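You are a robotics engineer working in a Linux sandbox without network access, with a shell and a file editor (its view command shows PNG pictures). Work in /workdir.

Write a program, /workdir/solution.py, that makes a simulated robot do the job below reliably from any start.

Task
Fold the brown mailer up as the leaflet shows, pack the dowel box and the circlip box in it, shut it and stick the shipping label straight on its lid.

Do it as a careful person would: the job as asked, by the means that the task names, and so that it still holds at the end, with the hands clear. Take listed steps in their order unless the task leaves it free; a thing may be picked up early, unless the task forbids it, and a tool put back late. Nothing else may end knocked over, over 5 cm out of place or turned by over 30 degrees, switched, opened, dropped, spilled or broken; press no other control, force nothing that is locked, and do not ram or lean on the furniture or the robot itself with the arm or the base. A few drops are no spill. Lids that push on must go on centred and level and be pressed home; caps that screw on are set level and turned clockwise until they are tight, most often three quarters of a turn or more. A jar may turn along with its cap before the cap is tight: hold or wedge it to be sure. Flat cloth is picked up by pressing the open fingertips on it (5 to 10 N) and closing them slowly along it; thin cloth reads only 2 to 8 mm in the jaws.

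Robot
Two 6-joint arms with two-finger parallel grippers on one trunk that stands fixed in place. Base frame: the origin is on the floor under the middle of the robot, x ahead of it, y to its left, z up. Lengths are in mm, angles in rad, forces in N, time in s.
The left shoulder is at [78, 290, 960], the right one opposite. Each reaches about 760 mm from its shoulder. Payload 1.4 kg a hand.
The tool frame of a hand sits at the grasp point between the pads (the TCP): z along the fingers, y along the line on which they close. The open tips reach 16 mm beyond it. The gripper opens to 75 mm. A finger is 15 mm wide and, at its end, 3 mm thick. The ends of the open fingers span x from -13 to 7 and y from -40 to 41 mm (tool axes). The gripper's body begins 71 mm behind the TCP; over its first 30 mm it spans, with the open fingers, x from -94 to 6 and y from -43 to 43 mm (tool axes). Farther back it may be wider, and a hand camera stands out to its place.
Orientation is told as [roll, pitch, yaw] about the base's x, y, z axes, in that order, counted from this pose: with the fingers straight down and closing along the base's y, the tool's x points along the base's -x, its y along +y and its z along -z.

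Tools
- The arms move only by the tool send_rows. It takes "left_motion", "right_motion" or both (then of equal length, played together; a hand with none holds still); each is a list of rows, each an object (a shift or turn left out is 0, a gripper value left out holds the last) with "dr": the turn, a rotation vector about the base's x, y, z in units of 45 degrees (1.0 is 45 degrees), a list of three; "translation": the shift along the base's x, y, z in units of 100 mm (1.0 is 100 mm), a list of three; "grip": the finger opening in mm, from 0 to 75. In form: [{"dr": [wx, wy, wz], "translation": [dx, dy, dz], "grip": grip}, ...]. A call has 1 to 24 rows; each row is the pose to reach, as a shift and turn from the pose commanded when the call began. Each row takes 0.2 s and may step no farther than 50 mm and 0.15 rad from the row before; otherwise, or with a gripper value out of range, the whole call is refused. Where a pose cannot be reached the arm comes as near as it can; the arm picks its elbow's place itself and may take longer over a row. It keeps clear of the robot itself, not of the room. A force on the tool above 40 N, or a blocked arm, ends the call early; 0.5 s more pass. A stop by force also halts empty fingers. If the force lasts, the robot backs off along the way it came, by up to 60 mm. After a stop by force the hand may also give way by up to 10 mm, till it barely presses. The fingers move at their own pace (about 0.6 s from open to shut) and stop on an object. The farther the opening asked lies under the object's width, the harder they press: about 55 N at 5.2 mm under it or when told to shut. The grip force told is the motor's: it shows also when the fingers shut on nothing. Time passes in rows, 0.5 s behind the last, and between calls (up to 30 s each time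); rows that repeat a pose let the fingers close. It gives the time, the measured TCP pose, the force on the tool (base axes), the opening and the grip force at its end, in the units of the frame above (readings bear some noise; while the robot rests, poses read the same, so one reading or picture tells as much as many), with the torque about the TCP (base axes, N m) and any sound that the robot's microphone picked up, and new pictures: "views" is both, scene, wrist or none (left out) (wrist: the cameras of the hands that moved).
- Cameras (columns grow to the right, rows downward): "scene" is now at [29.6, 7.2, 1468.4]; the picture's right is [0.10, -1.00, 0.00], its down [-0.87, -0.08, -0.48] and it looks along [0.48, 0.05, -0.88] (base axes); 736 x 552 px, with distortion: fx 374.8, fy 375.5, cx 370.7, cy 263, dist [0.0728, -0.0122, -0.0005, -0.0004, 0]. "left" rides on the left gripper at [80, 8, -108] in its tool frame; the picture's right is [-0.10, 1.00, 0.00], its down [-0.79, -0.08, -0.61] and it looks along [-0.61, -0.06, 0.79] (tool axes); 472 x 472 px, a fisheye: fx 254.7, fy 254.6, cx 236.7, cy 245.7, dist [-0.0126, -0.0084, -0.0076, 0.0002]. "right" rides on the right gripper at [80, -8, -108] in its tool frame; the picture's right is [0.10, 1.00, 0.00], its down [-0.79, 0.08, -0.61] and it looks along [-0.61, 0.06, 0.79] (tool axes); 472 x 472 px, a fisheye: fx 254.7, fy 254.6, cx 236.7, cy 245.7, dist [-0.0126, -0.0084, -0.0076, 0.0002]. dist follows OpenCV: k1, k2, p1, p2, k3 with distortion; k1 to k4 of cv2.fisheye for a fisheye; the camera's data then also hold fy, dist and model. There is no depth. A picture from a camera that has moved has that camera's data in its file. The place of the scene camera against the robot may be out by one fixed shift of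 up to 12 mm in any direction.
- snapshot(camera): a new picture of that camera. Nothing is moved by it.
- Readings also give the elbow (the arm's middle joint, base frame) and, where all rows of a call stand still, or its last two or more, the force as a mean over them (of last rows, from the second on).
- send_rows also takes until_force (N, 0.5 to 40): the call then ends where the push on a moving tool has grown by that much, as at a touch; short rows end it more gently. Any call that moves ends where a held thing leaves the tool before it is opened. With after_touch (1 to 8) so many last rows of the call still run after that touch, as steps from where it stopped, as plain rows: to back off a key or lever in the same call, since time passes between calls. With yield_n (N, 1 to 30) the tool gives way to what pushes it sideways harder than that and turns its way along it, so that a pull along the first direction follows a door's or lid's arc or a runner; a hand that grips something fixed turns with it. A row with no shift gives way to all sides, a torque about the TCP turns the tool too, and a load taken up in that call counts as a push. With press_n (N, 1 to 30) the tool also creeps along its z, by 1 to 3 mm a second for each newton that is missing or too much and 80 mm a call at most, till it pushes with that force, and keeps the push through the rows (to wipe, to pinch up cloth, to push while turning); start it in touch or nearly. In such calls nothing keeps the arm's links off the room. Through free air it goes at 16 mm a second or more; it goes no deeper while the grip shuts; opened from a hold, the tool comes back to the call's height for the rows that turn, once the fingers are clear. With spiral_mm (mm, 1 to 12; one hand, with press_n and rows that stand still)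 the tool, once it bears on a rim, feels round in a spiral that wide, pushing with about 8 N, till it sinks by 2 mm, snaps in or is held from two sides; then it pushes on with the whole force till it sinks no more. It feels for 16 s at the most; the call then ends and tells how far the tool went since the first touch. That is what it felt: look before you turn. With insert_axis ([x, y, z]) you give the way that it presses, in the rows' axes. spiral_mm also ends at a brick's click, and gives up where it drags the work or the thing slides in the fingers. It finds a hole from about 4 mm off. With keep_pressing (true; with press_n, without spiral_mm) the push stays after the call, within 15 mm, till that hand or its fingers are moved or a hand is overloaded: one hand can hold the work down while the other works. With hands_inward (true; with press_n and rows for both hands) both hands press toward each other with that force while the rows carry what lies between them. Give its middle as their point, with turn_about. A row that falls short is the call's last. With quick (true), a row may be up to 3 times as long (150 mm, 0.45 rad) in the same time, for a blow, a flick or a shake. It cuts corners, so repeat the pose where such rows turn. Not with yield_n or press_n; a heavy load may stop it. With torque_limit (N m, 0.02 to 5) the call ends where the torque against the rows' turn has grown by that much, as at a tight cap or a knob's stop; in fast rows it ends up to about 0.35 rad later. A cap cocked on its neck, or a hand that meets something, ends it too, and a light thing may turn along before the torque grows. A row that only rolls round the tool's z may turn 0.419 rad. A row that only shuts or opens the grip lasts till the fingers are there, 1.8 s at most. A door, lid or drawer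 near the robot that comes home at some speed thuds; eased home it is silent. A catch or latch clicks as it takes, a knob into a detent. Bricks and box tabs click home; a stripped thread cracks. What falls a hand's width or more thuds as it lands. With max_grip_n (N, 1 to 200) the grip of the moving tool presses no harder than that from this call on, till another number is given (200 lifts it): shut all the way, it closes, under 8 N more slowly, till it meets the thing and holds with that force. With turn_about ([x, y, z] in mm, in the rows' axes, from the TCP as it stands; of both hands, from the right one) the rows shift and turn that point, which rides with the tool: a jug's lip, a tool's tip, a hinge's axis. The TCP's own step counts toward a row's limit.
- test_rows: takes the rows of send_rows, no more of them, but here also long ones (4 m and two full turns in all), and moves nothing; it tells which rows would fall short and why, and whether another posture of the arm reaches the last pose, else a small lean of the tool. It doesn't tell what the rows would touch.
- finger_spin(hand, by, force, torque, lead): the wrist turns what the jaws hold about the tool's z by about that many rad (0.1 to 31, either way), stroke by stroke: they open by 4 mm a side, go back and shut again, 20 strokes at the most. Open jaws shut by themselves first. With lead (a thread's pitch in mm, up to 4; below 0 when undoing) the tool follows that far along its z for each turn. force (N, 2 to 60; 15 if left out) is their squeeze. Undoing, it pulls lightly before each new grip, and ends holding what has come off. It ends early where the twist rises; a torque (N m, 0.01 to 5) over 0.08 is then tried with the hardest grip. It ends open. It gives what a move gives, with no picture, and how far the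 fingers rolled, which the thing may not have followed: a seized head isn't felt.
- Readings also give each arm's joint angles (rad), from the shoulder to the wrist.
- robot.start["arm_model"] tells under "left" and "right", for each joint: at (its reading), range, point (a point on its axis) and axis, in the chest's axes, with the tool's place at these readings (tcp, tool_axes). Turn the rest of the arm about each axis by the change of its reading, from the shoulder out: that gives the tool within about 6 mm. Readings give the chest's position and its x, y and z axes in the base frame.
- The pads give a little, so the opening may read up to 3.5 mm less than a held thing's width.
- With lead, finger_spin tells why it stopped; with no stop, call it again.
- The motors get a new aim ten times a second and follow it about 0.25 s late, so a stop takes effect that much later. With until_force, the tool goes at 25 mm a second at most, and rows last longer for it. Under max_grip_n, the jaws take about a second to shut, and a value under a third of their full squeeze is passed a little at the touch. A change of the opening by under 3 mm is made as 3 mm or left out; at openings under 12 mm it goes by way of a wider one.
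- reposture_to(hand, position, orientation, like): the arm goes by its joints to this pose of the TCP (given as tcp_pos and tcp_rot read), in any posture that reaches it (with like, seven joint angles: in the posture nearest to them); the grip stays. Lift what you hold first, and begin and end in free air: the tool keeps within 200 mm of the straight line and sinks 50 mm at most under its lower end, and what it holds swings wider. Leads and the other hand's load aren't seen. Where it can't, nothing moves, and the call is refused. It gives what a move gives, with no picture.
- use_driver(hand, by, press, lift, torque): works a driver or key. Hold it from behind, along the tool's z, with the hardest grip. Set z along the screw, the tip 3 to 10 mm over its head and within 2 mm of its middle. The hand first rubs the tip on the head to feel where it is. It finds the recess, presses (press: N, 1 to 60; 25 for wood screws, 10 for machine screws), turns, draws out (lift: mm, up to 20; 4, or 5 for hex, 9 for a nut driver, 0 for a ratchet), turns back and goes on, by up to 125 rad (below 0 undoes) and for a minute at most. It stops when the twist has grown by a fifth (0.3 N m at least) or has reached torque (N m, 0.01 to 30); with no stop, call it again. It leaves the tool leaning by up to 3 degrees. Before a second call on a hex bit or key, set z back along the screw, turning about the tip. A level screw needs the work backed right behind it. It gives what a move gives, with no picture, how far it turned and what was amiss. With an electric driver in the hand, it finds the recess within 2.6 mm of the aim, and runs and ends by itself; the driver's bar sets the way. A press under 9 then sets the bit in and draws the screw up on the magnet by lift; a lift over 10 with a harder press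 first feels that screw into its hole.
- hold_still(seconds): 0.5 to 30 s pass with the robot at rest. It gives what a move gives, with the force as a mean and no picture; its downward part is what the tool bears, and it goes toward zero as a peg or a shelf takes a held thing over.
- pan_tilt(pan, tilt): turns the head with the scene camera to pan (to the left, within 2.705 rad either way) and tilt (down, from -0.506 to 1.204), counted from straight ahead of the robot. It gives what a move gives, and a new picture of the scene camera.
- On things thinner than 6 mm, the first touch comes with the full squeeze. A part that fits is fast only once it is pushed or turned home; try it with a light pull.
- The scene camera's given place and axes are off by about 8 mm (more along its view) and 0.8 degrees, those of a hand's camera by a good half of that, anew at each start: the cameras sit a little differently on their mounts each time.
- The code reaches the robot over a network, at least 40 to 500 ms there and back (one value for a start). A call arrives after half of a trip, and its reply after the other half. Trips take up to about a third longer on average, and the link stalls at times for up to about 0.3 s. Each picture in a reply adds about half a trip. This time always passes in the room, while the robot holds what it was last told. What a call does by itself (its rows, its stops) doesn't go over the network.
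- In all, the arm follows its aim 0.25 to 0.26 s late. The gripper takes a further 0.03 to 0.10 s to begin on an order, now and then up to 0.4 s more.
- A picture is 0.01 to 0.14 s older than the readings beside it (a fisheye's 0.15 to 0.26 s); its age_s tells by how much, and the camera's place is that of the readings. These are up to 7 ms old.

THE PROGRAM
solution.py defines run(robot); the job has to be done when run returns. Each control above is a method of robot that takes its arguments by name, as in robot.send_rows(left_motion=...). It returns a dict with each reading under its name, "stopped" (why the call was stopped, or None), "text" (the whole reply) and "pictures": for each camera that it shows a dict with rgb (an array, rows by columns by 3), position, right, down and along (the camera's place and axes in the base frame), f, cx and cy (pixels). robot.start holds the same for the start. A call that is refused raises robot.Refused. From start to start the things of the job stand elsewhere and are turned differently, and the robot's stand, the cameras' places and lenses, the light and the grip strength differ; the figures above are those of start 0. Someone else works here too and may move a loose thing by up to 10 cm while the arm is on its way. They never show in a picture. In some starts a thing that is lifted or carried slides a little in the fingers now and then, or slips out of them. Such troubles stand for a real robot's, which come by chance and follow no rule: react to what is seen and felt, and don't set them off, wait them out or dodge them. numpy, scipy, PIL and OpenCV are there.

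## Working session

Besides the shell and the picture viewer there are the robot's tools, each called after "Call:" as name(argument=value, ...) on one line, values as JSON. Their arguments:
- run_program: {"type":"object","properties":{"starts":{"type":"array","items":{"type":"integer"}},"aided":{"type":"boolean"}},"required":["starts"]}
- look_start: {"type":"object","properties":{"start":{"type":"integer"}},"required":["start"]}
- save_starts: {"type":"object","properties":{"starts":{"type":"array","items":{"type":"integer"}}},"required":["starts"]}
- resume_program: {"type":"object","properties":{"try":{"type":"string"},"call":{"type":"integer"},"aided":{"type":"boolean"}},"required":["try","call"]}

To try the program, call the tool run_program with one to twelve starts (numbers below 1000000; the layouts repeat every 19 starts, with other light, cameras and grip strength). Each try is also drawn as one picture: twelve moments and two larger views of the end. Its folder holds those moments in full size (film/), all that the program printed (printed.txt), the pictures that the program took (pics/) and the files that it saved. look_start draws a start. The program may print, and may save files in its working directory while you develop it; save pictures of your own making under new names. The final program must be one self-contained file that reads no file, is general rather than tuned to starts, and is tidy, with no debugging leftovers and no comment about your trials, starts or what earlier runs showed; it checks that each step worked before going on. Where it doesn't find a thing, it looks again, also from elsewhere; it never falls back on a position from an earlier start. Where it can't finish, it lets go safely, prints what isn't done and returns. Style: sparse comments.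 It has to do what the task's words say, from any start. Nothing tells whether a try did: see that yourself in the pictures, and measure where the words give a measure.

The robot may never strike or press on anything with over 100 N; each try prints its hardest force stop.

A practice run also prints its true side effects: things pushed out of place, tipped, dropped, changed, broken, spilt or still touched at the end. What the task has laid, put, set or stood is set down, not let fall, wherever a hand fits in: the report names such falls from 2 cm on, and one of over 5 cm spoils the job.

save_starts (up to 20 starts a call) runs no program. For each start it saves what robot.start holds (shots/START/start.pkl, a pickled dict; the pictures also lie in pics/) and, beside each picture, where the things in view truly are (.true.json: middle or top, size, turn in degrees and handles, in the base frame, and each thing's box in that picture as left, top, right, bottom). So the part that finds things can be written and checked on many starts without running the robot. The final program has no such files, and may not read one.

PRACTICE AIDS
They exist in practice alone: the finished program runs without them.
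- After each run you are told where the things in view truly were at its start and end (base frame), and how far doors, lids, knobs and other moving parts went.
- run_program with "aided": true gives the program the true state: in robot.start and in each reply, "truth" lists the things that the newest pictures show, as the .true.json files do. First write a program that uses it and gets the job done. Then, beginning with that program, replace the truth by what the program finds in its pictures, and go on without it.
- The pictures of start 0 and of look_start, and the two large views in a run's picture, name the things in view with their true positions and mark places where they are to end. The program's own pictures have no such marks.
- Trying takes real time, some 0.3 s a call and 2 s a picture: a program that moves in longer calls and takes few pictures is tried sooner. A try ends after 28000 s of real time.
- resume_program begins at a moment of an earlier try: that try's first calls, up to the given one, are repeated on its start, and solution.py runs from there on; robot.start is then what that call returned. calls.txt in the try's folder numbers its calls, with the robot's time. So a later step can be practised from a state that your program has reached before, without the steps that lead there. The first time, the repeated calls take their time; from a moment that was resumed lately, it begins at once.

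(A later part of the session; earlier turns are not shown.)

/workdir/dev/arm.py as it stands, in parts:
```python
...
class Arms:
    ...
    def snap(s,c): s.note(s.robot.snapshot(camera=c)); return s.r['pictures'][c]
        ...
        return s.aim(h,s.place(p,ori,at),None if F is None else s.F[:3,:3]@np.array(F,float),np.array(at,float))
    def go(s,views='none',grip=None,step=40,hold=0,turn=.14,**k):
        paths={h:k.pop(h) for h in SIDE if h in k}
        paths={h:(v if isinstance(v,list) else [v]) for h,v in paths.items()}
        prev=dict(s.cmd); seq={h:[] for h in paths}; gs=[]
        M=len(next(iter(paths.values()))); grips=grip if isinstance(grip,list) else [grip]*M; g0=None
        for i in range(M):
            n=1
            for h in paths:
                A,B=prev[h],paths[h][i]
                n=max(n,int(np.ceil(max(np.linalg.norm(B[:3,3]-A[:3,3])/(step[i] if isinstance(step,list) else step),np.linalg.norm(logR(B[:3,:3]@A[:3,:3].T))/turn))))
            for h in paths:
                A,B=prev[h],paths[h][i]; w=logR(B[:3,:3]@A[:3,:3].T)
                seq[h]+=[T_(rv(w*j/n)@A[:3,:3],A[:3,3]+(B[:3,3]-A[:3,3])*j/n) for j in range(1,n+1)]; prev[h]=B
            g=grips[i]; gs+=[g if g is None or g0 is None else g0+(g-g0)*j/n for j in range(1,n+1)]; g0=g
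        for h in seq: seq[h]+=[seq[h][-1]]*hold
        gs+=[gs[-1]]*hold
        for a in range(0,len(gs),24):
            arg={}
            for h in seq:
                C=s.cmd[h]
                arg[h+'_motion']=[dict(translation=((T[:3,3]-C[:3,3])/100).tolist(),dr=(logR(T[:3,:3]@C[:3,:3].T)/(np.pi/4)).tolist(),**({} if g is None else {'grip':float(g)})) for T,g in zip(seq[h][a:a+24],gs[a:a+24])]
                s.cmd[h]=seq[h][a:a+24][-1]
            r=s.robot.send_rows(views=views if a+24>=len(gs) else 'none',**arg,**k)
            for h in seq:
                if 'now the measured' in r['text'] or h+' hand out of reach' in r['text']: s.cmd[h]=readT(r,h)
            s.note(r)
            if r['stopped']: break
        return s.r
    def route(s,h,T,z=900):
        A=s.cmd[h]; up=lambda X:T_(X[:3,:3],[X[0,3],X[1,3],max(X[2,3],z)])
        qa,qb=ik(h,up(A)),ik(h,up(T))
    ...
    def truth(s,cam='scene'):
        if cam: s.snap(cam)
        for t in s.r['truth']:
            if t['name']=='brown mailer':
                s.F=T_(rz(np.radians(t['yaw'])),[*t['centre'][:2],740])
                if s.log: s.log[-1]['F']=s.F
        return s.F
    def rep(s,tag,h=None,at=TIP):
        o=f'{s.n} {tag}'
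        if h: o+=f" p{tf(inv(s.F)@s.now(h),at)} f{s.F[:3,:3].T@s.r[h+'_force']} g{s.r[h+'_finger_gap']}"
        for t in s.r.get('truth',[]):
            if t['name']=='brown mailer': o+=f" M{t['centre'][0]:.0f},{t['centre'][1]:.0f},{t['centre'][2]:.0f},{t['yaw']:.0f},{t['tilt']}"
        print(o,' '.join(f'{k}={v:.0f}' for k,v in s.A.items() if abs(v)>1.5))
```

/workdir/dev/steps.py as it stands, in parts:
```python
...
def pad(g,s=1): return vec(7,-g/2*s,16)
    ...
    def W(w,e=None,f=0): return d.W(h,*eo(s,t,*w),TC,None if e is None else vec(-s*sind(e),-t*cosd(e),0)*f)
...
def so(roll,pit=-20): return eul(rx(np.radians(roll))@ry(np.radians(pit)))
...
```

```bash
cd /workdir; cat dev/geo.py dev/kin.py dev/mail.py dev/body.py dev/dry.py dev/flat.py dev/pl.py dev/lay.py dev/seen.py; cat show.py mont.py; ls runs | tail -5
```

```text
import numpy as np, cv2, json
from scipy.spatial.transform import Rotation as Rot
def loadpic(path):
    d=json.load(open(path[:-4]+'.json'))
    d={k:(np.array(v,float) if isinstance(v,list) else v) for k,v in d.items()}
    d['rgb']=cv2.imread(path)[:,:,::-1].copy()
    return d
def T_(R=None,p=None):
    T=np.eye(4)
    if R is not None: T[:3,:3]=R
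    if p is not None: T[:3,3]=p
    return T
def ortho(R):
    u,_,v=np.linalg.svd(R); return u@v
def camT(pic): return T_(ortho(np.array([pic['right'],pic['down'],pic['along']],float).T),pic['position'])
def inv(T): return T_(T[:3,:3].T,-T[:3,:3].T@T[:3,3])
def tf(T,P): return np.asarray(P,float)@T[:3,:3].T+T[:3,3]
def rv(w): return Rot.from_rotvec(w).as_matrix()
def rz(a): return rv([0,0,a])
def projc(pic,Q):
    k=pic['dist']; x,y,z=Q[...,0],Q[...,1],Q[...,2]
    if pic['model']=='fisheye':
        r=np.hypot(x,y)+1e-9; t=np.arctan2(r,z); t2=t*t
        s=t*(1+t2*(k[0]+t2*(k[1]+t2*(k[2]+t2*k[3]))))/r
        s=np.where(t>1.35,1e3/r,s)
        a,b=x*s,y*s
    else:
        z=np.maximum(z,1e-3); a,b=x/z,y/z; r2=np.minimum(a*a+b*b,2.5)
        s=1+r2*(k[0]+r2*(k[1]+r2*k[4]))
        a,b=a*s+2*k[2]*a*b+k[3]*(r2+2*a*a), b*s+k[2]*(r2+2*b*b)+2*k[3]*a*b
    return np.stack([pic['f']*a+pic['cx'],pic['fy']*b+pic['cy']],-1)
def proj(pic,P,T=None):
    return projc(pic,tf(inv(camT(pic) if T is None else T),P))
def rect(pic,F,xr,yr,s,T=None):
    xs=np.arange(xr[0],xr[1],1/s); ys=np.arange(yr[1],yr[0],-1/s)
    X,Y=np.meshgrid(xs,ys); P=np.stack([X,Y,0*X],-1)
    uv=proj(pic,tf(F,P),T).astype(np.float32)
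    return cv2.remap(pic['rgb'],uv[...,0],uv[...,1],cv2.INTER_CUBIC)
from geo import *
R0=np.diag([-1.,1,-1])
SIDE={'left':1,'right':-1}
LO=np.array([-2.5,-1.535,0.035,-1.535,-1.535,-2.059]); HI=np.array([2.5,2.059,3.054,1.535,1.535,2.059])
def rx(a): c,s=np.cos(a),np.sin(a); return np.array([[1,0,0],[0,c,-s],[0,s,c]])
def ry(a): c,s=np.cos(a),np.sin(a); return np.array([[c,0,s],[0,1,0],[-s,0,c]])
def rz(a): c,s=np.cos(a),np.sin(a); return np.array([[c,-s,0],[s,c,0],[0,0,1]])
def logR(R): return Rot.from_matrix(R).as_rotvec()
def joints(r,h):
    a=r[h+'_joint angles']; s=SIDE[h]
    return np.array([-s*a[0],a[1],a[3],a[4],s*(a[5]-np.pi/2),s*a[6]])
def chain(h,q):
    Y=rz(q[0]); b=np.array([60,300.*SIDE[h],960]); sh=b+Y[:,0]*20
    el=sh+Y@ry(q[1])@[0,0,264]
    wp=el+Y@ry(q[1]+q[2]-np.pi/2)@[245,0,60]
    A=Y@ry(q[1]+q[2]+q[3]-np.pi); w=wp-74*A[:,2]
    B=A@rx(q[4]); R=B@rz(q[5])@R0
    return np.array([b,sh,el,wp,w,w]),np.array([[0,0,1],Y[:,1],Y[:,1],Y[:,1],A[:,0],B[:,2]]),T_(R,w+R@[44,0,166.3])
def fk(h,q): return chain(h,q)[2]
def jac(h,q):
    p,a,T=chain(h,q); return np.vstack([np.cross(a,T[:3,3]-p).T,a.T])
def ik(h,T):
    R=T[:3,:3]; w=T[:3,3]-R@[44,0,166.3]-[60,300.*SIDE[h],960]
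    q0=np.arctan2(w[1],w[0]); M=rz(-q0)@R@R0
    q4=np.arcsin(np.clip(-M[1,2],-1,1)); pit=np.arctan2(M[0,2],M[2,2]); q5=np.arctan2(M[1,0],M[1,1])
    x=np.hypot(w[0],w[1])-20+74*np.sin(pit); z=w[2]+74*np.cos(pit)
    L=np.hypot(245,60); d=np.hypot(x,z); c=(d*d-264**2-L*L)/(2*264*L)
    if abs(c)>1: return None
    e=np.arccos(c); q1=np.arctan2(x,z)-np.arctan2(L*np.sin(e),264+L*c); q2=e+np.arctan2(60,245)
    return np.array([q0,q1,q2,pit+np.pi-q1-q2,q4,q5])
def margin(h,T):
    q=ik(h,T)
    if q is None: return -1.
    return min((q-LO).min(),(HI-q).min(),q[2]-0.35)
def readT(r,h): return T_(Rot.from_euler('xyz',r[h+'_tcp_rot']).as_matrix()@R0,r[h+'_tcp_pos'])
def pose(p,yaw=0,pitch=0,roll=0): return T_(rz(np.radians(yaw))@ry(np.radians(pitch))@rx(np.radians(roll))@R0,p)
def grav(h,q):
    p,a,T=chain(h,q)
    c=np.array([(p[1]+p[2])/2,(p[2]+p[3])/2,(p[3]+p[4])/2,p[4],tf(T,[-40,0,-100])]); m=np.array([1.2,.85,.4,.35,.55])
    return np.array([0]+[np.cross(((c[j-1:]-p[j])*m[j-1:,None]).sum(0),[0,0,-9.81e-3])@a[j] for j in range(1,6)])
FLEX=np.array([1.5,1.5,1.5,12,12,12])*1e-3
from kin import *
from scipy.spatial import cKDTree
def sym(h): return h+[(-x,y) for x,y in h[::-1] if x]
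PAN={'floor':(None,(0,0),(1,0),[(88,-54),(88,54),(-88,54),(-88,-54)]),
 'fw':('floor',(0,-54),(-1,0),sym([(0,-104.5),(7,-107.5),(10,-114.5),(85,-114.5),(85,-54)])),
 'bw':('floor',(0,54),(1,0),sym([(85,54),(85,115)])),
 'lid':('bw',(0,115),(1,0),sym([(78,115),(78,219.5)])),
 'tf':('lid',(0,219.5),(1,0),sym([(74,219.5),(74,255),(68.5,267.5),(56,273)]))}
EAR=[(85,57.5),(131,57.5),(135,61.5),(135,98),(110,112.5),(85,113.5)]
for c,s in(('r',1),('l',-1)):
    m=lambda P,t=1:[(x*s,y*t) for x,y in P]; ax=(0,-s)
    PAN[c+'ow']=('floor',(88*s,0),ax,m([(88,-55.5),(149.5,-55.5),(149.5,55.5),(88,55.5)]))
    PAN[c+'wt']=(c+'ow',(149.5*s,0),ax,m([(149.5,-51),(156,-51),(156,51),(149.5,51)]))
    PAN[c+'iw']=(c+'wt',(156*s,0),ax,m([(156,-51),(215.5,-48.5),(215.5,-38),(218.5,-37),(218.5,-20),(215.5,-19),(215.5,19),(218.5,20),(218.5,37),(215.5,38),(215.5,48.5),(156,51)]))
    PAN[c+'fe']=('fw',(85*s,0),ax,m(EAR,-1)); PAN[c+'be']=('bw',(85*s,0),ax,m(EAR))
    PAN[c+'lw']=('lid',(78*s,0),ax,m([(78,117.5),(90,120.5),(100,127),(115,143),(129.5,163),(129.5,195),(78,214)]))
def frames(A):
    T={None:np.eye(4)}
    for k,(par,p,ax,_) in PAN.items():
        R=rv(np.array([*ax,0.])*np.radians(A.get(k,0))); p=np.array([*p,1.5]); T[k]=T[par]@T_(R,p-R@p)
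    return T
def grid(P,step=3):
    P=np.array(P,np.float32); lo,hi=P.min(0),P.max(0)
    G=[(x,y) for x in np.arange(lo[0],hi[0],step) for y in np.arange(lo[1],hi[1],step) if cv2.pointPolygonTest(P,(float(x),float(y)),False)>0]
    for a,b in zip(P,np.roll(P,-1,0)): G+=[a+(b-a)*t for t in np.linspace(0,1,int(np.linalg.norm(b-a)/2)+2)]
    return np.c_[np.array(G),np.full(len(G),1.5)]
GR={k:grid(v[3]) for k,v in PAN.items()}
def clear(P,A,keys=None):
    T=frames(A); t=cKDTree(P)
    return {k:round(t.query(tf(T[k],GR[k]),distance_upper_bound=60)[0].min().clip(0,60)-1.5) for k in keys or PAN}
from kin import *
from scipy.spatial import ConvexHull, cKDTree
def hullpts(V,step=6):
    V=np.array(V,float); out=[]
    for a,b,c in V[ConvexHull(V).simplices]:
        n=int(max(np.linalg.norm(a-b),np.linalg.norm(a-c),np.linalg.norm(b-c))/step)+1
        out+=[a+(b-a)*i/n+(c-a)*j/n for i in range(n+1) for j in range(n+1-i)]
    return np.unique(np.round(np.array(out)/2)*2,axis=0)
def boxp(x,y,z): return hullpts([(a,b,c) for a in x for b in y for c in z])
FING=np.vstack([hullpts([(7,0,16),(-13,0,13),(7,3,16),(-13,3,13),(7,0,-9),(6,9,-9),(-33,0,-9),(-33,5,-9)],3),hullpts([(7,0,-9),(6,9,-9),(-33,0,-9),(-33,5,-9),(6,0,-52),(6,28,-52),(-94,0,-50),(-94,12,-50),(-40,28,-52)],4),boxp((6,-94),(0,33),(-52,-71))])
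def cyl(a,b,r,step=8):
    a,b=np.array(a,float),np.array(b,float); d=b-a; u=np.cross(d,[.3,.5,.8]); u/=np.linalg.norm(u); v=np.cross(d,u); v/=np.linalg.norm(v)
    th=np.arange(0,6.28,step/r); ring=np.outer(np.cos(th),u)*r+np.outer(np.sin(th),v)*r
    return np.vstack([ring+a+d*t for t in np.linspace(0,1,int(np.linalg.norm(d)/step)+2)]+[ring*k+e for k in(.1,.5) for e in(a,b)])
BODY=np.vstack([boxp((6,-94),(-43,43),(-71,-85)),cyl((-44,0,-80),(-44,0,-195),30),cyl((-14,0,-120),(80,0,-120),6),boxp((70,102),(-20,20),(-100,-136))])
def handpts(g): return np.vstack([FING+[0,g/2,0],FING*[1,-1,1]-[0,g/2,0],BODY])
def cloud(h,T,g):
    q=ik(h,T); p,a,_=chain(h,q); x=a[4]
    return tf(T,handpts(g)),np.vstack([cyl(p[4]+x*30,p[4]+x*100,33),cyl(p[4]+x*60,p[3]+x*60,30),cyl(p[3]-a[3]*38,p[3]+a[3]*38,36),cyl(p[3],p[2]+(p[3]-p[2])*.1,36)])
def gap(A,B): return cKDTree(np.vstack(A)).query(np.vstack(B))[0].min()
# usage: dry.py [try call]  - kinematic dry run of solution.py
import sys,os,runpy; sys.path.insert(0,'/workdir/dev')
from arm import *
import body
class Refused(Exception): pass
class Fake:
    Refused=Refused
    def __init__(s):
        s.start=pickle.load(open('/workdir/shots/0/start.pkl','rb')); s.t=0; s.n=0
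        s.tr=[dict(name='brown mailer',centre=[323,43,741],yaw=-91,tilt=0)]
        s.cmd={h:readT(s.start,h) for h in SIDE}; s.g={h:75 for h in SIDE}
        if len(sys.argv)>2:
            f=glob.glob(f'/workdir/runs/{sys.argv[1]}*/cmd.pkl')[0]
            k,s.cmd,s.n,F,*_=[x for x in pickle.load(open(f,'rb')) if x[2]==int(sys.argv[2])][0]
            s.tr[0].update(centre=[*F[:2,3],741],yaw=np.degrees(np.arctan2(F[1,0],F[0,0])))
            s.cmd=dict(s.cmd); s.start={**s.reply(),'left_joint angles':k[:7],'right_joint angles':k[7:14],'time_s':k[14]/.002}
        if os.environ.get('M'): x,y,a=map(float,os.environ['M'].split(',')); s.tr[0].update(centre=[x,y,741],yaw=a)
        s.start['truth']=s.tr
    def reply(s):
        r=dict(stopped=None,text='',time_s=s.t,pictures={c:None for c in('scene','left','right')},truth=s.tr)
        for h,e in SIDE.items():
            T=s.cmd[h]; q=ik(h,T)
            if q is None: q=np.zeros(6)
            r.update({h+'_tcp_pos':T[:3,3],h+'_tcp_rot':Rot.from_matrix(T[:3,:3]@R0).as_euler('xyz'),h+'_force':np.zeros(3),h+'_moment':np.zeros(3),h+'_finger_gap':s.g[h],h+'_grip_force':0,h+'_joint angles':[-e*q[0],q[1],0,q[2],q[3],e*q[4]+np.pi/2,e*q[5]]})
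        return r
    def snapshot(s,camera): s.n+=1; return s.reply()
    def hold_still(s,seconds): s.n+=1; return s.reply()
    def send_rows(s,left_motion=None,right_motion=None,**k):
        s.n+=1; C=dict(s.cmd); rows={h:m for h,m in(('left',left_motion),('right',right_motion)) if m}; N=len(next(iter(rows.values()))); s.t+=.2*N+.5; worst=99; low=999; plate=99
        for i in range(N):
            for h,m in rows.items():
                T=T_(rv(np.array(m[i]['dr'])*np.pi/4)@C[h][:3,:3],C[h][:3,3]+np.array(m[i]['translation'])*100); P=s.cmd[h]
                assert np.linalg.norm(T[:3,3]-P[:3,3])<=50 and np.linalg.norm(logR(T[:3,:3]@P[:3,:3].T))<=.15
                s.cmd[h]=T; s.g[h]=m[i].get('grip',s.g[h])
                if margin(h,T)<0: print('DRY limit',s.n,i,h,None if ik(h,T) is None else np.degrees(ik(h,T)).round())
            if i%2==0 or i==N-1:
              try:
                cl={h:body.cloud(h,Arms.true(s,h,ik(h,s.cmd[h])),s.g[h]) for h in SIDE}; worst=min(worst,body.gap(cl['left'],cl['right']))
                for h in rows:
                    P=np.vstack(cl[h]); low=min(low,P[len(body.FING)*2:,2].min()-740)
                    plate=min(plate,np.hypot(np.maximum(P[:,0]-160,0),np.maximum(abs(P[:,2]-885)-8,0)).min())
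              except TypeError: pass
        if worst<20 or low<15 or plate<25: print(f'DRY call {s.n}: hands gap {worst:.0f} body height {low:.0f} plate {plate:.0f}')
        return s.reply()
Fake.cal=pickle.load(open('/workdir/dev/cal0.pkl','rb'))
os.chdir('/tmp'); f=Fake()
if not os.environ.get('V'): Arms.rep=lambda *a,**k:None
runpy.run_path('/workdir/solution.py')['run'](f); print('dry ok',f.n,'calls',round(f.t),'s')
from kin import *
from scipy.optimize import least_squares
from scipy.ndimage import map_coordinates
EDGES=[[(10,-114.5),(85,-114.5)],[(85,-113.5),(110,-112.5),(135,-98),(135,-61.5)],[(137,-55.5),(149.5,-55.5)],[(150,-51),(215.5,-48.5)],[(215.5,-17),(215.5,0)],[(215.5,0),(215.5,17)],[(215.5,48.5),(150,51)],[(149.5,55.5),(137,55.5)],[(135,61.5),(135,98),(110,112.5),(94,113)],[(100,127),(115,143),(129.5,163),(129.5,195),(79,214)],[(74,222),(74,255),(68.5,267.5),(56,273),(0,273)]]
def samples():
    P=[];N=[]
    for e in EDGES:
        e=np.array(e,float)
        for a,b in zip(e[:-1],e[1:]):
            L=np.linalg.norm(b-a); t=(b-a)/L; n=np.array([t[1],-t[0]])
            for s in np.linspace(3,L-3,max(2,int(L/4))):
                p=a+t*s; P+=[p,p*[-1,1]]; N+=[n,n*[-1,1]]
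    z=np.zeros(len(P)); return np.c_[P,z+3],np.c_[N,z]
P,N=samples()
def fitflat(pic,T,rngs=(30,20,12,8,5,4)):
    im=pic['rgb'].astype(np.float32); card=cv2.GaussianBlur((im[...,0]-im[...,2]),(0,0),0.7); lum=cv2.GaussianBlur(im.mean(-1),(0,0),.7)
    for rng in rngs:
        low=((T[:3,3]-P)*N).sum(1)>0
        PP=P-np.outer(low,[0,0,0])
        s=np.linspace(-rng,rng,41)
        uv=proj(pic,PP[:,None]+N[:,None]*s[None,:,None],T); v=map_coordinates(card,[uv[...,1],uv[...,0]],order=1,cval=99)
        hi=v[:,:20].max(1); lo=v[:,20:].min(1)
        g=v[:,:-4]-v[:,4:]; k=g.argmax(1); ok=(hi>35)&(hi<98)&(lo<15)&(k>0)&(k<36)
        w=np.maximum(g-0.5*g.max(1)[:,None],0)*(abs(np.arange(37)-k[:,None])<9)+1e-9
        off=(w*s[2:-2]).sum(1)/w.sum(1)
        uv0=proj(pic,PP+N*off[:,None],T)
        t=proj(pic,PP+N*off[:,None]+np.cross(N,[0,0,1]),T)-uv0; n=np.c_[t[:,1],-t[:,0]]; n/=np.linalg.norm(n,axis=1)[:,None]
        f=lambda x:(((proj(pic,PP,T@T_(rv(x[:3]),x[3:]))-uv0)*n).sum(1))[ok]
        r=least_squares(f,np.zeros(6),loss='cauchy',f_scale=rng/8,x_scale=[.01]*3+[2]*3)
        T=T@T_(rv(r.x[:3]),r.x[3:])
    return T,r.jac.T@r.jac,(abs(r.fun)<1).sum(),np.median(abs(r.fun))
from arm import *
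import body,itertools
class R: start=pickle.load(open('/workdir/shots/0/start.pkl','rb'))
d=Arms(R)
def at_(x,y,a): d.F=T_(rz(np.radians(a)),[x,y,740])
def cl(h,p,ori,at=CA,g=0):
    T=d.place(p,ori,at)
    return (None if ik(h,T) is None else body.cloud(h,T,g)),np.degrees(margin(h,T))
def plate(c): P=np.vstack(c); return np.hypot(np.maximum(P[:,0]-160,0),np.maximum(abs(P[:,2]-885)-8,0)).min()
from geo import *
import glob
def layout(i):
    o={}
    for f in sorted(glob.glob(f'/workdir/shots/{i}/pics/*.true.json')):
        j=json.load(open(f))
        for t in (j if isinstance(j,list) else j.get('things',j.get('truth'))): o[t['name']]=t
    return o
if __name__=='__main__':
    print(open(glob.glob('/workdir/shots/0/pics/*scene.true.json')[0]).read()[:700])
    for i in range(19):
        o=layout(i); print(i,' '.join(f"{k[:5]}({o[k]['centre'][0]:.0f},{o[k]['centre'][1]:.0f},{o[k]['yaw']:.0f})" for k in('brown mailer','dowel box','circlip box','shipping label') if k in o))
import sys; sys.path.insert(0,'/workdir/dev')
from arm import *
from flat import fitflat
class R: start=pickle.load(open('/workdir/shots/0/start.pkl','rb'))
d=Arms(R)
log=pickle.load(open(glob.glob(f'/workdir/runs/{sys.argv[1]}*/log.pkl')[0],'rb')); h=sys.argv[2]; at=np.array(eval(sys.argv[3]))
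for l in log:
    r=l['r']
    if h not in r['pictures']: continue
    pic={k:(np.array(v,float) if isinstance(v,list) else v) for k,v in r['pictures'][h].items()}
    M=d.cal[h]['C']; F=l['F']
    T=d.true(h,joints(r,h))
    C,_,n,res=fitflat(pic,inv(F)@T@M)
    H=C@inv(M); N=inv(F)@T
    print(l['n'],n,round(res,2),'seen',tf(H,at),'read',tf(N,at),'cmd',tf(inv(F)@d.true(h,ik(h,l['cmd'][h])),at),'rot',np.degrees(logR(H[:3,:3]@N[:3,:3].T)),'q',np.degrees(joints(r,h)).round(),np.degrees(ik(h,l['cmd'][h])-joints(r,h)))
# show.py run cols scale [spec...]  spec = n or n+cam letter (s/l/r) [:x0,y0,x1,y1]; no spec = all
import sys,glob,pickle,cv2,numpy as np,os
if os.path.exists('v/a.png'): os.remove('v/a.png')
log=pickle.load(open(glob.glob(f'runs/{sys.argv[1]}*/log.pkl')[0],'rb')); cols,sc=int(sys.argv[2]),float(sys.argv[3])
P={f"{l['n']}{c[0]}":p['rgb'] for l in log for c,p in l['r']['pictures'].items()}; print(list(P))
ims=[]
for sp in sys.argv[4:] or P:
    k,*c=sp.split(':')
    for kk in ([k] if k in P else [x for x in P if x[:-1]==k or x[-1]==k]):
        im=P[kk][:,:,::-1]
        if c: a=list(map(int,c[0].split(','))); im=im[a[1]:a[3],a[0]:a[2]]
        elif kk[-1]=='s': im=im[30:400,130:602]
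        else: im=im[:370]
        im=cv2.resize(im,None,fx=sc,fy=sc,interpolation=cv2.INTER_CUBIC if sc>1 else cv2.INTER_AREA); cv2.putText(im,kk,(4,16),0,.6,(0,255,255),2); ims.append(im)
H=max(i.shape[0] for i in ims);W=max(i.shape[1] for i in ims); M=np.zeros(((len(ims)+cols-1)//cols*H,cols*W,3),np.uint8)
for k,i in enumerate(ims): M[k//cols*H:k//cols*H+i.shape[0],k%cols*W:k%cols*W+i.shape[1]]=i
cv2.imwrite('v/a.png',M)
import cv2,numpy as np,sys
# usage: mont.py out cols scale files...
out,cols,sc=sys.argv[1],int(sys.argv[2]),float(sys.argv[3])
import os
if os.path.exists(out): os.remove(out)
ims=[]
for f in sys.argv[4:]:
    crop=None
    if ':' in f: f,c=f.split(':'); crop=list(map(int,c.split(',')))
    im=cv2.imread(f)
    if crop: im=im[crop[1]:crop[3],crop[0]:crop[2]]
    im=cv2.resize(im,None,fx=sc,fy=sc,interpolation=cv2.INTER_CUBIC if sc>1 else cv2.INTER_AREA)
    cv2.putText(im,f.split('/')[-1][:-4],(4,14),0,0.5,(0,255,255),1)
    ims.append(im)
H=max(i.shape[0] for i in ims);W=max(i.shape[1] for i in ims)
rows=(len(ims)+cols-1)//cols
M=np.zeros((rows*H,cols*W,3),np.uint8)
for k,i in enumerate(ims): M[k//cols*H:k//cols*H+i.shape[0],k%cols*W:k%cols*W+i.shape[1]]=i
cv2.imwrite(out,M)
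054_start0
055_start0
056_start0
057_start0
058_start0
```

View /workdir/start0/pics/000_scene.png

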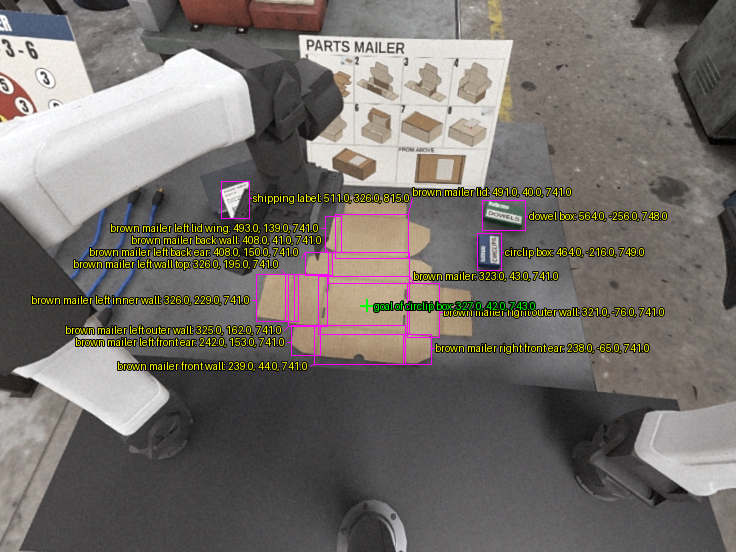

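```bash
cd /workdir; for r in 056 057 058; do echo == $r; cat runs/${r}*/printed.txt | tail -32; ls runs/${r}*; ls runs/${r}*/pics; done
```

```text
== 056
restored 0.0 55 /workdir/runs/055_start0/cmd.pkl
59 wall held p[-54.8 -57.2  41.8] f[-2.2 -2.2 18. ] g2.4 M379,30,742,-87,0 rbe=84 rfe=85 fw=87 bw=75 lid=-30 lfe=-13 lbe=-13
61 ear gripped p[85.8 18.4 33. ] f[ 1.1 -0.5  2. ] g2.2 M380,28,741,-87,0 rbe=90 rfe=85 fw=86 bw=76 lid=-30 lfe=-13 lbe=-13
62 upright p[84.7 10.3 23.1] f[ 0.8 -0.   4.9] g2.2 M380,28,742,-87,0 rbe=90 rfe=85 fw=86 bw=93 lid=-30 lfe=-13 lbe=-13
63 let go p[86.1 10.  85.8] f[ 0.8 -0.2 -0.8] g29.8 M380,28,742,-87,0 rbe=84 rfe=85 fw=86 bw=83 lid=-30 lfe=-13 lbe=-13
67 pick p[209.5   9.5  17.2] f[4.6 0.8 0.3] g36.2 M381,29,742,-86,0 rbe=84 rwt=4 row=3 rfe=85 riw=4 fw=86 bw=83 lid=-30 lfe=-13 lbe=-13
68 walk p[212.2   9.   17.5] f[ 6.2 -0.   0.4] g36.5 M382,29,742,-85,0 rbe=84 rwt=5 rfe=85 riw=5 fw=86 bw=83 lid=-30 lfe=-13 lbe=-13
69 curl p[175.7  -4.4  33.7] f[ 1.7 -0.6  0.3] g36.0 M382,30,742,-85,0 rbe=84 rwt=17 row=12 rfe=85 riw=15 fw=87 bw=82 lid=-30 lfe=-13 lbe=-13
70 grip p[164.1  -4.1  43.4] f[-3.   0.1 -0.6] g2.2 M382,29,742,-85,0 rbe=84 rwt=18 row=19 rfe=85 riw=16 fw=87 bw=82 lid=-30 lfe=-13 lbe=-13
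71 up p[127.5  -5.2  83.5] f[ 0.6  0.2 -5.2] g2.2 M383,28,742,-85,0 rbe=84 rwt=6 row=60 rfe=85 riw=4 fw=87 bw=82 lid=-30 lfe=-13 lbe=-13
72 up p[82.8 -6.6 94.6] f[ 3.7 -1.  -4. ] g2.2 M384,26,743,-84,1 rbe=90 rwt=5 row=90 rfe=90 fw=87 bw=82 lid=-30 lfe=-13 lbe=-13
75 let go p[148.  -11.8 133.3] f[-0.9 -0.5 -1. ] g30.0 M384,26,743,-85,1 rbe=84 rwt=7 row=46 rfe=85 riw=6 fw=86 bw=82 lid=-30 lfe=-13 lbe=-13
76 behind p[184.1  -9.4  83.5] f[-0.7  0.2  0.1] g62.2 M384,26,743,-85,1 rbe=84 rwt=7 row=46 rfe=85 riw=6 fw=86 bw=82 lid=-30 lfe=-13 lbe=-13
77 over p[ 66.9 -13.2  96.9] f[ 1.3 -0.6  0.7] g61.9 M384,26,743,-85,1 rbe=90 rwt=20 row=90 rfe=90 riw=16 fw=86 bw=81 lid=-30 lfe=-13 lbe=-13
78 flat p[ 51.7 -13.3  64.6] f[ 2.4 -0.1  2.4] g55.7 M384,26,741,-85,0 rbe=90 rwt=66 row=90 rfe=90 riw=27 fw=86 bw=81 lid=-30 lfe=-13 lbe=-13
79 down p[71.3 -9.  34.7] f[-0.4 -0.8  2.1] g41.3 M384,26,742,-85,0 rbe=90 rwt=69 row=90 rfe=90 riw=69 fw=86 bw=82 lid=-30 lfe=-13 lbe=-13
80 down p[78.8 -7.2 26.7] f[ 0.  -0.6  2.5] g22.1 M384,26,741,-85,0 rbe=90 rwt=74 row=90 rfe=90 riw=87 fw=86 bw=82 lid=-30 lfe=-13 lbe=-13
81 squeezed p[84.  -7.  26.3] f[ 0.1 -1.1  6.2] g8.4 M384,27,741,-85,0 rbe=90 rwt=68 row=90 rfe=90 riw=112 fw=86 bw=82 lid=-30 lfe=-13 lbe=-13
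real 117
calls.txt
cmd.pkl
film
film.png
log.pkl
pics
printed.txt
solution.py
114_scene.json
114_scene.png
== 057
restored 0.0 81 /workdir/runs/056_start0/cmd.pkl
82 opened p[81.7 -6.6 26.8] f[-0.5 -1.5 -0.3] g24.5 M384,26,742,-85,0 riw=98 row=89 rwt=64 rfe=89 rbe=89 lfe=-13 fw=86 bw=82 lbe=-13
time_s: 207.7
left_tcp_pos: [315.7, 86.6, 795.5]
left_tcp_rot: [-0.038, -0.672, -1.382]
left_force: [-0.6, 0.3, 14.6]
left_mean force: [-0.39, 0.07, 15.11]
left_moment: [-0.01, -0.07, 0.11]
left_finger_gap: 2.4
left_grip_force: 54.9
left_joint angles: [0.525, 0.284, 0.0, 2.402, 0.005, 1.052, -0.75]
left_elbow: [141.8, 253.0, 1213.0]
right_tcp_pos: [385.8, -60.0, 781.5]
right_tcp_rot: [0.051, -0.297, 0.077]
right_force: [-1.5, 0.4, -0.3]
right_mean force: [-1.08, 0.34, 0.14]
right_moment: [0.01, -0.07, -0.03]
right_finger_gap: 24.5
right_grip_force: 0.3
right_joint angles: [0.627, 0.614, 0.0, 1.84, 0.407, 1.682, 0.527]
right_elbow: [200.1, -198.8, 1176.1]
right joints allow a turn about the tool's z of: [1.571, -2.618]
chest position: [-0.1, 0.1, 960.0]
chest axes: [[1.0, 0.0, 0.0002], [0.0, 1.0, 0.0], [-0.0002, 0.0, 1.0]]
head pan, tilt: [0.096, 1.07]
83 shut p[84.9 -6.9 26.6] f[ 0.3 -0.3  0.6] g8.4 M384,26,741,-85,0 riw=112 row=90 rwt=68 rfe=90 rbe=90 lfe=-13 fw=86 bw=82 lbe=-13
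84 down p[84.8 -8.2 25. ] f[ 0.5 -0.5  9.4] g8.4 M384,26,741,-85,0 riw=112 row=90 rwt=68 rfe=90 rbe=90 lfe=-13 fw=86 bw=82 lbe=-13
85 down p[85.8 -9.1 23.9] f[ 0.   0.2 19.7] g8.4 M384,26,741,-85,0 riw=112 row=90 rwt=68 rfe=90 rbe=90 lfe=-13 fw=86 bw=82 lbe=-13
86 down p[ 89.4 -14.2  18.6] f[ 0.8  0.7 27.2] g8.4 M384,26,741,-85,0 riw=112 row=90 rwt=68 rfe=90 rbe=90 lfe=-13 fw=86 bw=82 lbe=-13
88 opened p[83.3 -7.3 26.2] f[-0.5 -1.8  0.5] g24.5 M384,26,742,-85,0 riw=103 row=89 rwt=64 rfe=89 rbe=89 lfe=-13 fw=86 bw=82 lbe=-13
real 49
calls.txt
cmd.pkl
film
film.png
log.pkl
pics
printed.txt
solution.py
123_right.json
123_right.png
123_scene.json
123_scene.png
== 058
restored 0.0 80 /workdir/runs/056_start0/cmd.pkl
81 shut 5 p[83.6 -7.1 27.3] f[ 1.1 -0.1 -0.2] g8.6 M384,26,742,-85,0 riw=111 row=90 rwt=70 rfe=90 rbe=90 lfe=-13 fw=86 bw=82 lbe=-13
82 slid p[83.9 -8.1 25.7] f[ 0.3 -2.2 11.5] g8.6 M384,26,741,-85,0 riw=111 row=90 rwt=69 rfe=90 rbe=90 lfe=-13 fw=86 bw=82 lbe=-13
83 shut 10 p[83.4 -7.4 26.5] f[-0.  -0.5  4.1] g8.6 M384,26,741,-85,0 riw=111 row=90 rwt=69 rfe=90 rbe=90 lfe=-13 fw=86 bw=82 lbe=-13
84 slid p[84.4 -8.1 25.1] f[ 1.2 -2.2 23.4] g8.6 M384,26,741,-85,0 riw=111 row=90 rwt=69 rfe=90 rbe=90 lfe=-13 fw=86 bw=82 lbe=-13
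86 opened p[81.8 -5.2 18. ] f[0.1 0.1 0.9] g23.5 M384,26,742,-85,0 riw=104 row=89 rwt=64 rfe=89 rbe=89 lfe=-13 fw=86 bw=82 lbe=-13
real 34
calls.txt
cmd.pkl
film
film.png
log.pkl
printed.txt
solution.pyls: cannot access 'runs/058*/pics': No such file or directory
```

```bash
cd /workdir; cat shots/0/pics/000_scene.true.json | python3 -c "
import json,sys
j=json.load(sys.stdin)
for t in j['things']: print(t)
print({k:v for k,v in j.items() if k!='things'})"
```

```text
{'name': 'brown mailer', 'centre': [323.0, 43.0, 741.0], 'size': [176.0, 108.0, 3.0], 'yaw': -91.0, 'tilt': 0, 'foot_top_z': [740.0, 743.0], 'box': [318, 276, 409, 334]}
{'name': 'dowel box', 'centre': [564.0, -256.0, 748.0], 'size': [85.0, 50.0, 17.0], 'yaw': -102.0, 'tilt': 0, 'foot_top_z': [740.0, 757.0], 'box': [482, 200, 525, 230]}
{'name': 'brown mailer inside', 'top': [327.0, 42.0, 743.0], 'size': [132.0, 81.0], 'yaw': -91.0}
{'name': 'circlip box', 'centre': [464.0, -216.0, 749.0], 'size': [75.0, 45.0, 18.0], 'yaw': -3.0, 'tilt': 0, 'foot_top_z': [740.0, 758.0], 'box': [477, 233, 501, 270]}
{'name': 'shipping label', 'centre': [511.0, 326.0, 815.0], 'size': [60.0, 80.0, 0.0], 'yaw': -60.0, 'tilt': 0, 'foot_top_z': [815.0, 816.0], 'box': [221, 181, 249, 218]}
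{'name': 'brown mailer left outer wall', 'centre': [325.0, 162.0, 741.0], 'moves': 'turns', 'axis': [1.0, -0.02, 0.0], 'pivot': [325.0, 131.0, 741.0], 'now': -0.0, 'shut_open': [90.0, 0.0], 'box': [288, 274, 327, 326]}
{'name': 'brown mailer left wall top', 'centre': [326.0, 195.0, 741.0], 'moves': 'turns', 'axis': [1.0, -0.02, 0.0], 'pivot': [326.0, 192.0, 741.0], 'now': 0.0, 'shut_open': [90.0, 0.0], 'box': [285, 274, 298, 321]}
{'name': 'brown mailer left front ear', 'centre': [242.0, 153.0, 741.0], 'handles': [[246.0, 171.0, 741.0]], 'moves': 'turns', 'axis': [1.0, -0.02, 0.0], 'pivot': [239.0, 129.0, 741.0], 'now': -0.0, 'shut_open': [90.0, 0.0], 'box': [291, 325, 320, 355]}
{'name': 'brown mailer left inner wall', 'centre': [326.0, 229.0, 741.0], 'handles': [[327.0, 251.0, 741.0]], 'moves': 'turns', 'axis': [1.0, -0.02, 0.0], 'pivot': [326.0, 199.0, 741.0], 'now': 0.0, 'shut_open': [90.0, 0.0], 'box': [256, 274, 294, 321]}
{'name': 'brown mailer left back ear', 'centre': [408.0, 150.0, 741.0], 'handles': [[404.0, 168.0, 741.0]], 'moves': 'turns', 'axis': [1.0, -0.02, 0.0], 'pivot': [410.0, 126.0, 741.0], 'now': 0.0, 'shut_open': [90.0, 0.0], 'box': [305, 252, 332, 275]}
{'name': 'brown mailer front wall', 'centre': [239.0, 44.0, 741.0], 'moves': 'turns', 'axis': [0.02, 1.0, 0.0], 'pivot': [269.0, 43.0, 741.0], 'now': 0.0, 'shut_open': [90.0, 0.0], 'box': [314, 325, 405, 364]}
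{'name': 'brown mailer back wall', 'centre': [408.0, 41.0, 741.0], 'moves': 'turns', 'axis': [-0.02, -1.0, 0.0], 'pivot': [377.0, 42.0, 741.0], 'now': -0.0, 'shut_open': [90.0, 0.0], 'box': [328, 252, 409, 283]}
{'name': 'brown mailer left lid wing', 'centre': [493.0, 139.0, 741.0], 'handles': [[504.0, 161.0, 741.0]], 'moves': 'turns', 'axis': [1.0, -0.02, 0.0], 'pivot': [490.0, 117.0, 741.0], 'now': 0.0, 'shut_open': [90.0, 0.0], 'box': [325, 216, 341, 252]}
{'name': 'brown mailer lid', 'centre': [491.0, 40.0, 741.0], 'moves': 'turns', 'axis': [-0.02, -1.0, 0.0], 'pivot': [438.0, 41.0, 741.0], 'now': -0.0, 'shut_open': [90.0, 0.0], 'box': [335, 214, 408, 258]}
{'name': 'brown mailer right front ear', 'centre': [238.0, -65.0, 741.0], 'handles': [[242.0, -83.0, 741.0]], 'moves': 'turns', 'axis': [-1.0, 0.02, 0.0], 'pivot': [236.0, -41.0, 741.0], 'now': -0.0, 'shut_open': [90.0, 0.0], 'box': [403, 334, 431, 364]}
{'name': 'brown mailer right outer wall', 'centre': [321.0, -76.0, 741.0], 'moves': 'turns', 'axis': [-1.0, 0.02, 0.0], 'pivot': [322.0, -46.0, 741.0], 'now': -0.0, 'shut_open': [90.0, 0.0], 'box': [407, 283, 439, 337]}
{'time_s': 0.0}
```

```bash
cd /workdir
cat > solution.py <<'E'
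import sys; sys.path.insert(0,'/workdir/dev')
from steps import *
@wrap
def run(d):
    s=1; h='right'; d.truth(None)
    def I(X,z,r,g,F=None): return d.W(h,(X*s,-10,z),so(r*s),pad(g,-s),F)
    d.go(right=[I(62,36,-8,34),I(69,32,-12,28)],grip=[34,28],step=6,hold=1); d.rep('lean',h,pad(28,-s))
    d.go(right=[I(74,30,-12,23)],grip=23,step=6,hold=1); d.rep('23',h,pad(23,-s))
    d.go(right=[I(78,28,-12,19)],grip=19,step=6,hold=1); d.rep('19',h,pad(19,-s))
    d.go(right=[I(80,26,-12,15)],grip=15,step=6,hold=1); d.rep('15',h,pad(15,-s))
    for z in (20,14,8):
        d.go(right=[I(80,z,-12,15)],step=3,hold=1); d.rep('down',h,pad(15,-s))
    d.go(right=[I(72,20,0,26)],grip=26,step=6,hold=2); d.rep('opened',h,pad(26,-s))
E
python3 dev/dry.py 056 79
```

```text
restored 0.0 79 /workdir/runs/056_start0/cmd.pkl
real 1
dry ok 87 calls 9 s
```

Call:
resume_program(try="056_start0", call=79, aided=true)

```text
start 0: the program ran to its end; ended at 217 s after 8 calls; force stops 0; side effects: mb mailer front is still touched; mb mailer right inner is still touched; picture: runs/059_start0/film.png
truly, at the start (base frame, mm): brown mailer middle [323.0, 43.0, 741.0], turned -91.0 degrees; dowel box middle [564.0, -256.0, 748.0], turned -102.0 degrees; brown mailer inside top [327.0, 42.0, 743.0], turned -91.0 degrees; circlip box middle [464.0, -216.0, 749.0], turned -3.0 degrees; shipping label middle [511.0, 326.0, 815.0], turned -60.0 degrees; brown mailer left outer wall middle [325.0, 162.0, 741.0], turned to -0.0 degrees (shut 90.0, open 0.0); brown mailer left wall top middle [326.0, 195.0, 741.0], turned to 0.0 degrees (shut 90.0, open 0.0); brown mailer left front ear middle [242.0, 153.0, 741.0], turned to -0.0 degrees (shut 90.0, open 0.0); brown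 mailer left inner wall middle [326.0, 229.0, 741.0], turned to 0.0 degrees (shut 90.0, open 0.0); brown mailer left back ear middle [408.0, 150.0, 741.0], turned to 0.0 degrees (shut 90.0, open 0.0); brown mailer front wall middle [239.0, 44.0, 741.0], turned to 0.0 degrees (shut 90.0, open 0.0); brown mailer back wall middle [408.0, 41.0, 741.0], turned to -0.0 degrees (shut 90.0, open 0.0); brown mailer left lid wing middle [493.0, 139.0, 741.0], turned to 0.0 degrees (shut 90.0, open 0.0); brown mailer lid middle [491.0, 40.0, 741.0], turned to -0.0 degrees (shut 90.0, open 0.0); brown mailer right front ear middle [238.0, -65.0, 741.0], turned to -0.0 degrees (shut 90.0, open 0.0); brown mailer right outer wall middle [321.0, -76.0, 741.0], turned to -0.0 degrees (shut 90.0, open 0.0)
truly, at the end (base frame, mm): brown mailer middle [384.0, 26.0, 742.0], turned -85.0 degrees; dowel box middle [564.0, -256.0, 748.0], turned -102.0 degrees; brown mailer inside top [388.0, 26.0, 743.0], turned -85.0 degrees; circlip box middle [464.0, -216.0, 749.0], turned -3.0 degrees; shipping label middle [511.0, 326.0, 815.0], turned -60.0 degrees; brown mailer right inner wall middle [391.0, -48.0, 778.0], turned to 99.9 degrees (shut 90.0, open 0.0); brown mailer right outer wall middle [393.0, -62.0, 773.0], turned to 88.9 degrees (shut 90.0, open 0.0); brown mailer right front ear middle [360.0, -62.0, 773.0], turned to 89.3 degrees (shut 90.0, open 0.0); brown mailer right wall top middle [392.0, -60.0, 805.0], turned to 63.6 degrees (shut 90.0, open 0.0); brown mailer right back ear middle [426.0, -55.0, 774.0], turned to 89.3 degrees (shut 90.0, open 0.0); brown mailer left front ear middle [313.0, 128.0, 770.0], turned to -12.8 degrees (shut 90.0, open 0.0); brown mailer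 front wall middle [328.0, 21.0, 772.0], turned to 86.0 degrees (shut 90.0, open 0.0); brown mailer left outer wall middle [373.0, 144.0, 742.0], turned to 0.8 degrees (shut 90.0, open 0.0); brown mailer back wall middle [442.0, 32.0, 772.0], turned to 82.5 degrees (shut 90.0, open 0.0); brown mailer left wall top middle [370.0, 178.0, 742.0], turned to 0.2 degrees (shut 90.0, open 0.0); brown mailer right lid wing middle [488.0, -64.0, 844.0], turned to -1.3 degrees (shut 90.0, open 0.0)
truly, parts that move: brown mailer left outer wall turns from 90 (shut) to 0 (open) degrees: -0 at the start, -0 to 1.3 on the way, 0.8 at the end; brown mailer left wall top turns from 90 (shut) to 0 (open) degrees: 0 at the start, 0 to 0.3 on the way, 0.2 at the end; brown mailer left front ear turns from 90 (shut) to 0 (open) degrees: -0 at the start, -12.9 to -0 on the way, -12.8 at the end; brown mailer left inner wall turns from 90 (shut) to 0 (open) degrees: 0 at the start, 0 to 0 on the way, -0 at the end; brown mailer left back ear turns from 90 (shut) to 0 (open) degrees: 0 at the start, -13.1 to 0 on the way, -12.9 at the end; brown mailer front wall turns from 90 (shut) to 0 (open) degrees: 0 at the start, 0 to 86.7 on the way, 86 at the end; brown mailer back wall turns from 90 (shut) to 0 (open) degrees: -0 at the start, -0 to 92.6 on the way, 82.5 at the end; brown mailer left lid wing turns from 90 (shut) to 0 (open) degrees: 0 at the start, 0 to 0.1 on the way, 0.1 at the end
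restored 0.0 79 /workdir/runs/056_start0/cmd.pkl
80 lean p[66.4 -8.6 34.3] f[-2.2  0.7  0.6] g29.3 M384,26,742,-85,0 rwt=74 riw=82 row=88 rfe=89 rbe=89 lfe=-13 fw=86 bw=82 lbe=-13
81 !! stopped in row 2 (right hand): the held thing left the tool; the commanded pose is now the measured one
81 23 p[72.3 -8.1 34.1] f[-0.9 -1.7  0.4] g24.2 M384,26,742,-85,0 rwt=75 riw=89 row=89 rfe=89 rbe=89 lfe=-13 fw=86 bw=82 lbe=-13
82 19 p[74.4 -7.9 34.8] f[ 0.8 -1.1  3.8] g17.5 M384,27,741,-85,0 rwt=71 riw=101 row=90 rfe=92 rbe=91 lfe=-13 fw=86 bw=83 lbe=-13
83 !! stopped in row 2 (right hand): the held thing left the tool; the commanded pose is now the measured one
83 15 p[78.4 -7.5 35.4] f[0.  0.5 0.5] g13.4 M384,27,742,-84,0 rwt=69 riw=111 row=90 rfe=90 rbe=90 lfe=-13 fw=86 bw=82 lbe=-13
84 down p[77.7 -8.  34.6] f[-0.3 -1.5  6.7] g13.4 M384,27,742,-84,0 rwt=69 riw=111 row=90 rfe=90 rbe=90 lfe=-13 fw=86 bw=82 lbe=-13
85 down p[77.8 -8.2 33.5] f[ 2.1 -2.8  9.7] g13.4 M384,27,742,-84,0 rwt=69 riw=111 row=90 rfe=90 rbe=90 lfe=-13 fw=86 bw=82 lbe=-13
86 down p[78.5 -7.1 31.1] f[ 1.9 -2.6 10.5] g13.9 M384,27,742,-84,0 rwt=69 riw=111 row=90 rfe=90 rbe=90 lfe=-13 fw=86 bw=82 lbe=-13
87 opened p[66.9 -9.7 18.3] f[-1.6  0.3 -0.2] g25.9 M384,26,742,-85,0 rwt=64 riw=100 row=89 rfe=89 rbe=89 lfe=-13 fw=86 bw=82 lbe=-13
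real 31
```

```bash
cd /workdir; python3 - <<'E'
import re
s=open('dev/arm.py').read()
s=s.replace("""            if r['stopped']: break
""","""            if r['stopped']:
                if 'held thing left' in r['text'] and redo: return s.go(views,gs[-1],step=6,hold=hold,redo=redo-1,**{h:paths[h][-1] for h in paths},**k)
                break
""").replace("turn=.14,**k):","turn=.14,redo=2,**k):")
open('dev/arm.py','w').write(s)
E
cat > solution.py <<'E'
import sys; sys.path.insert(0,'/workdir/dev')
from steps import *
@wrap
def run(d):
    s=1; h='right'; d.truth(None); d.snap('left')
    def I(X,Y,z,r,p,g,F=None): return d.W(h,(X*s,Y,z),so(r*s,p),pad(g,-s),F)
    d.go(right=[I(70,-10,32,-8,-20,26)],grip=26,step=6,hold=1); d.rep('lean',h,pad(26,-s))
    d.go(right=[I(70,10,28,-6,-38,26),I(70,25,20,-4,-50,26)],step=6,hold=1); d.rep('pitched',h,pad(26,-s))
    d.go(right=[I(79,25,20,-3,-50,13)],grip=13,step=6,hold=2); d.rep('13',h,pad(13,-s))
    for z in (12,4,-4,-12):
        d.go(right=[I(79,25,z,-3,-50,13)],step=3,hold=1); d.rep('down',h,pad(13,-s))
    d.snap('left'); d.snap('right')
    d.go(right=[I(72,25,22,0,-50,26)],grip=26,step=6,hold=2); d.rep('opened',h,pad(26,-s))
E
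python3 dev/dry.py 059 83
```

```text
restored 0.0 83 /workdir/runs/059_start0/cmd.pkl
DRY call 88: hands gap 57 body height 13 plate 83
DRY call 89: hands gap 57 body height 5 plate 78
DRY call 90: hands gap 57 body height -3 plate 75
DRY call 91: hands gap 57 body height -11 plate 71
DRY call 94: hands gap 59 body height -5 plate 73
real 2
dry ok 94 calls 11 s
```

```bash
cd /workdir; sed -i 's/-50,/-46,/g; s/for z in (12,4,-4,-12)/for z in (12,5,-2,-9)/' solution.py; python3 dev/dry.py 059 83
```

```text
restored 0.0 83 /workdir/runs/059_start0/cmd.pkl
DRY call 90: hands gap 56 body height 10 plate 92
DRY call 91: hands gap 56 body height 3 plate 89
DRY call 94: hands gap 57 body height 8 plate 91
real 1
dry ok 94 calls 11 s
```

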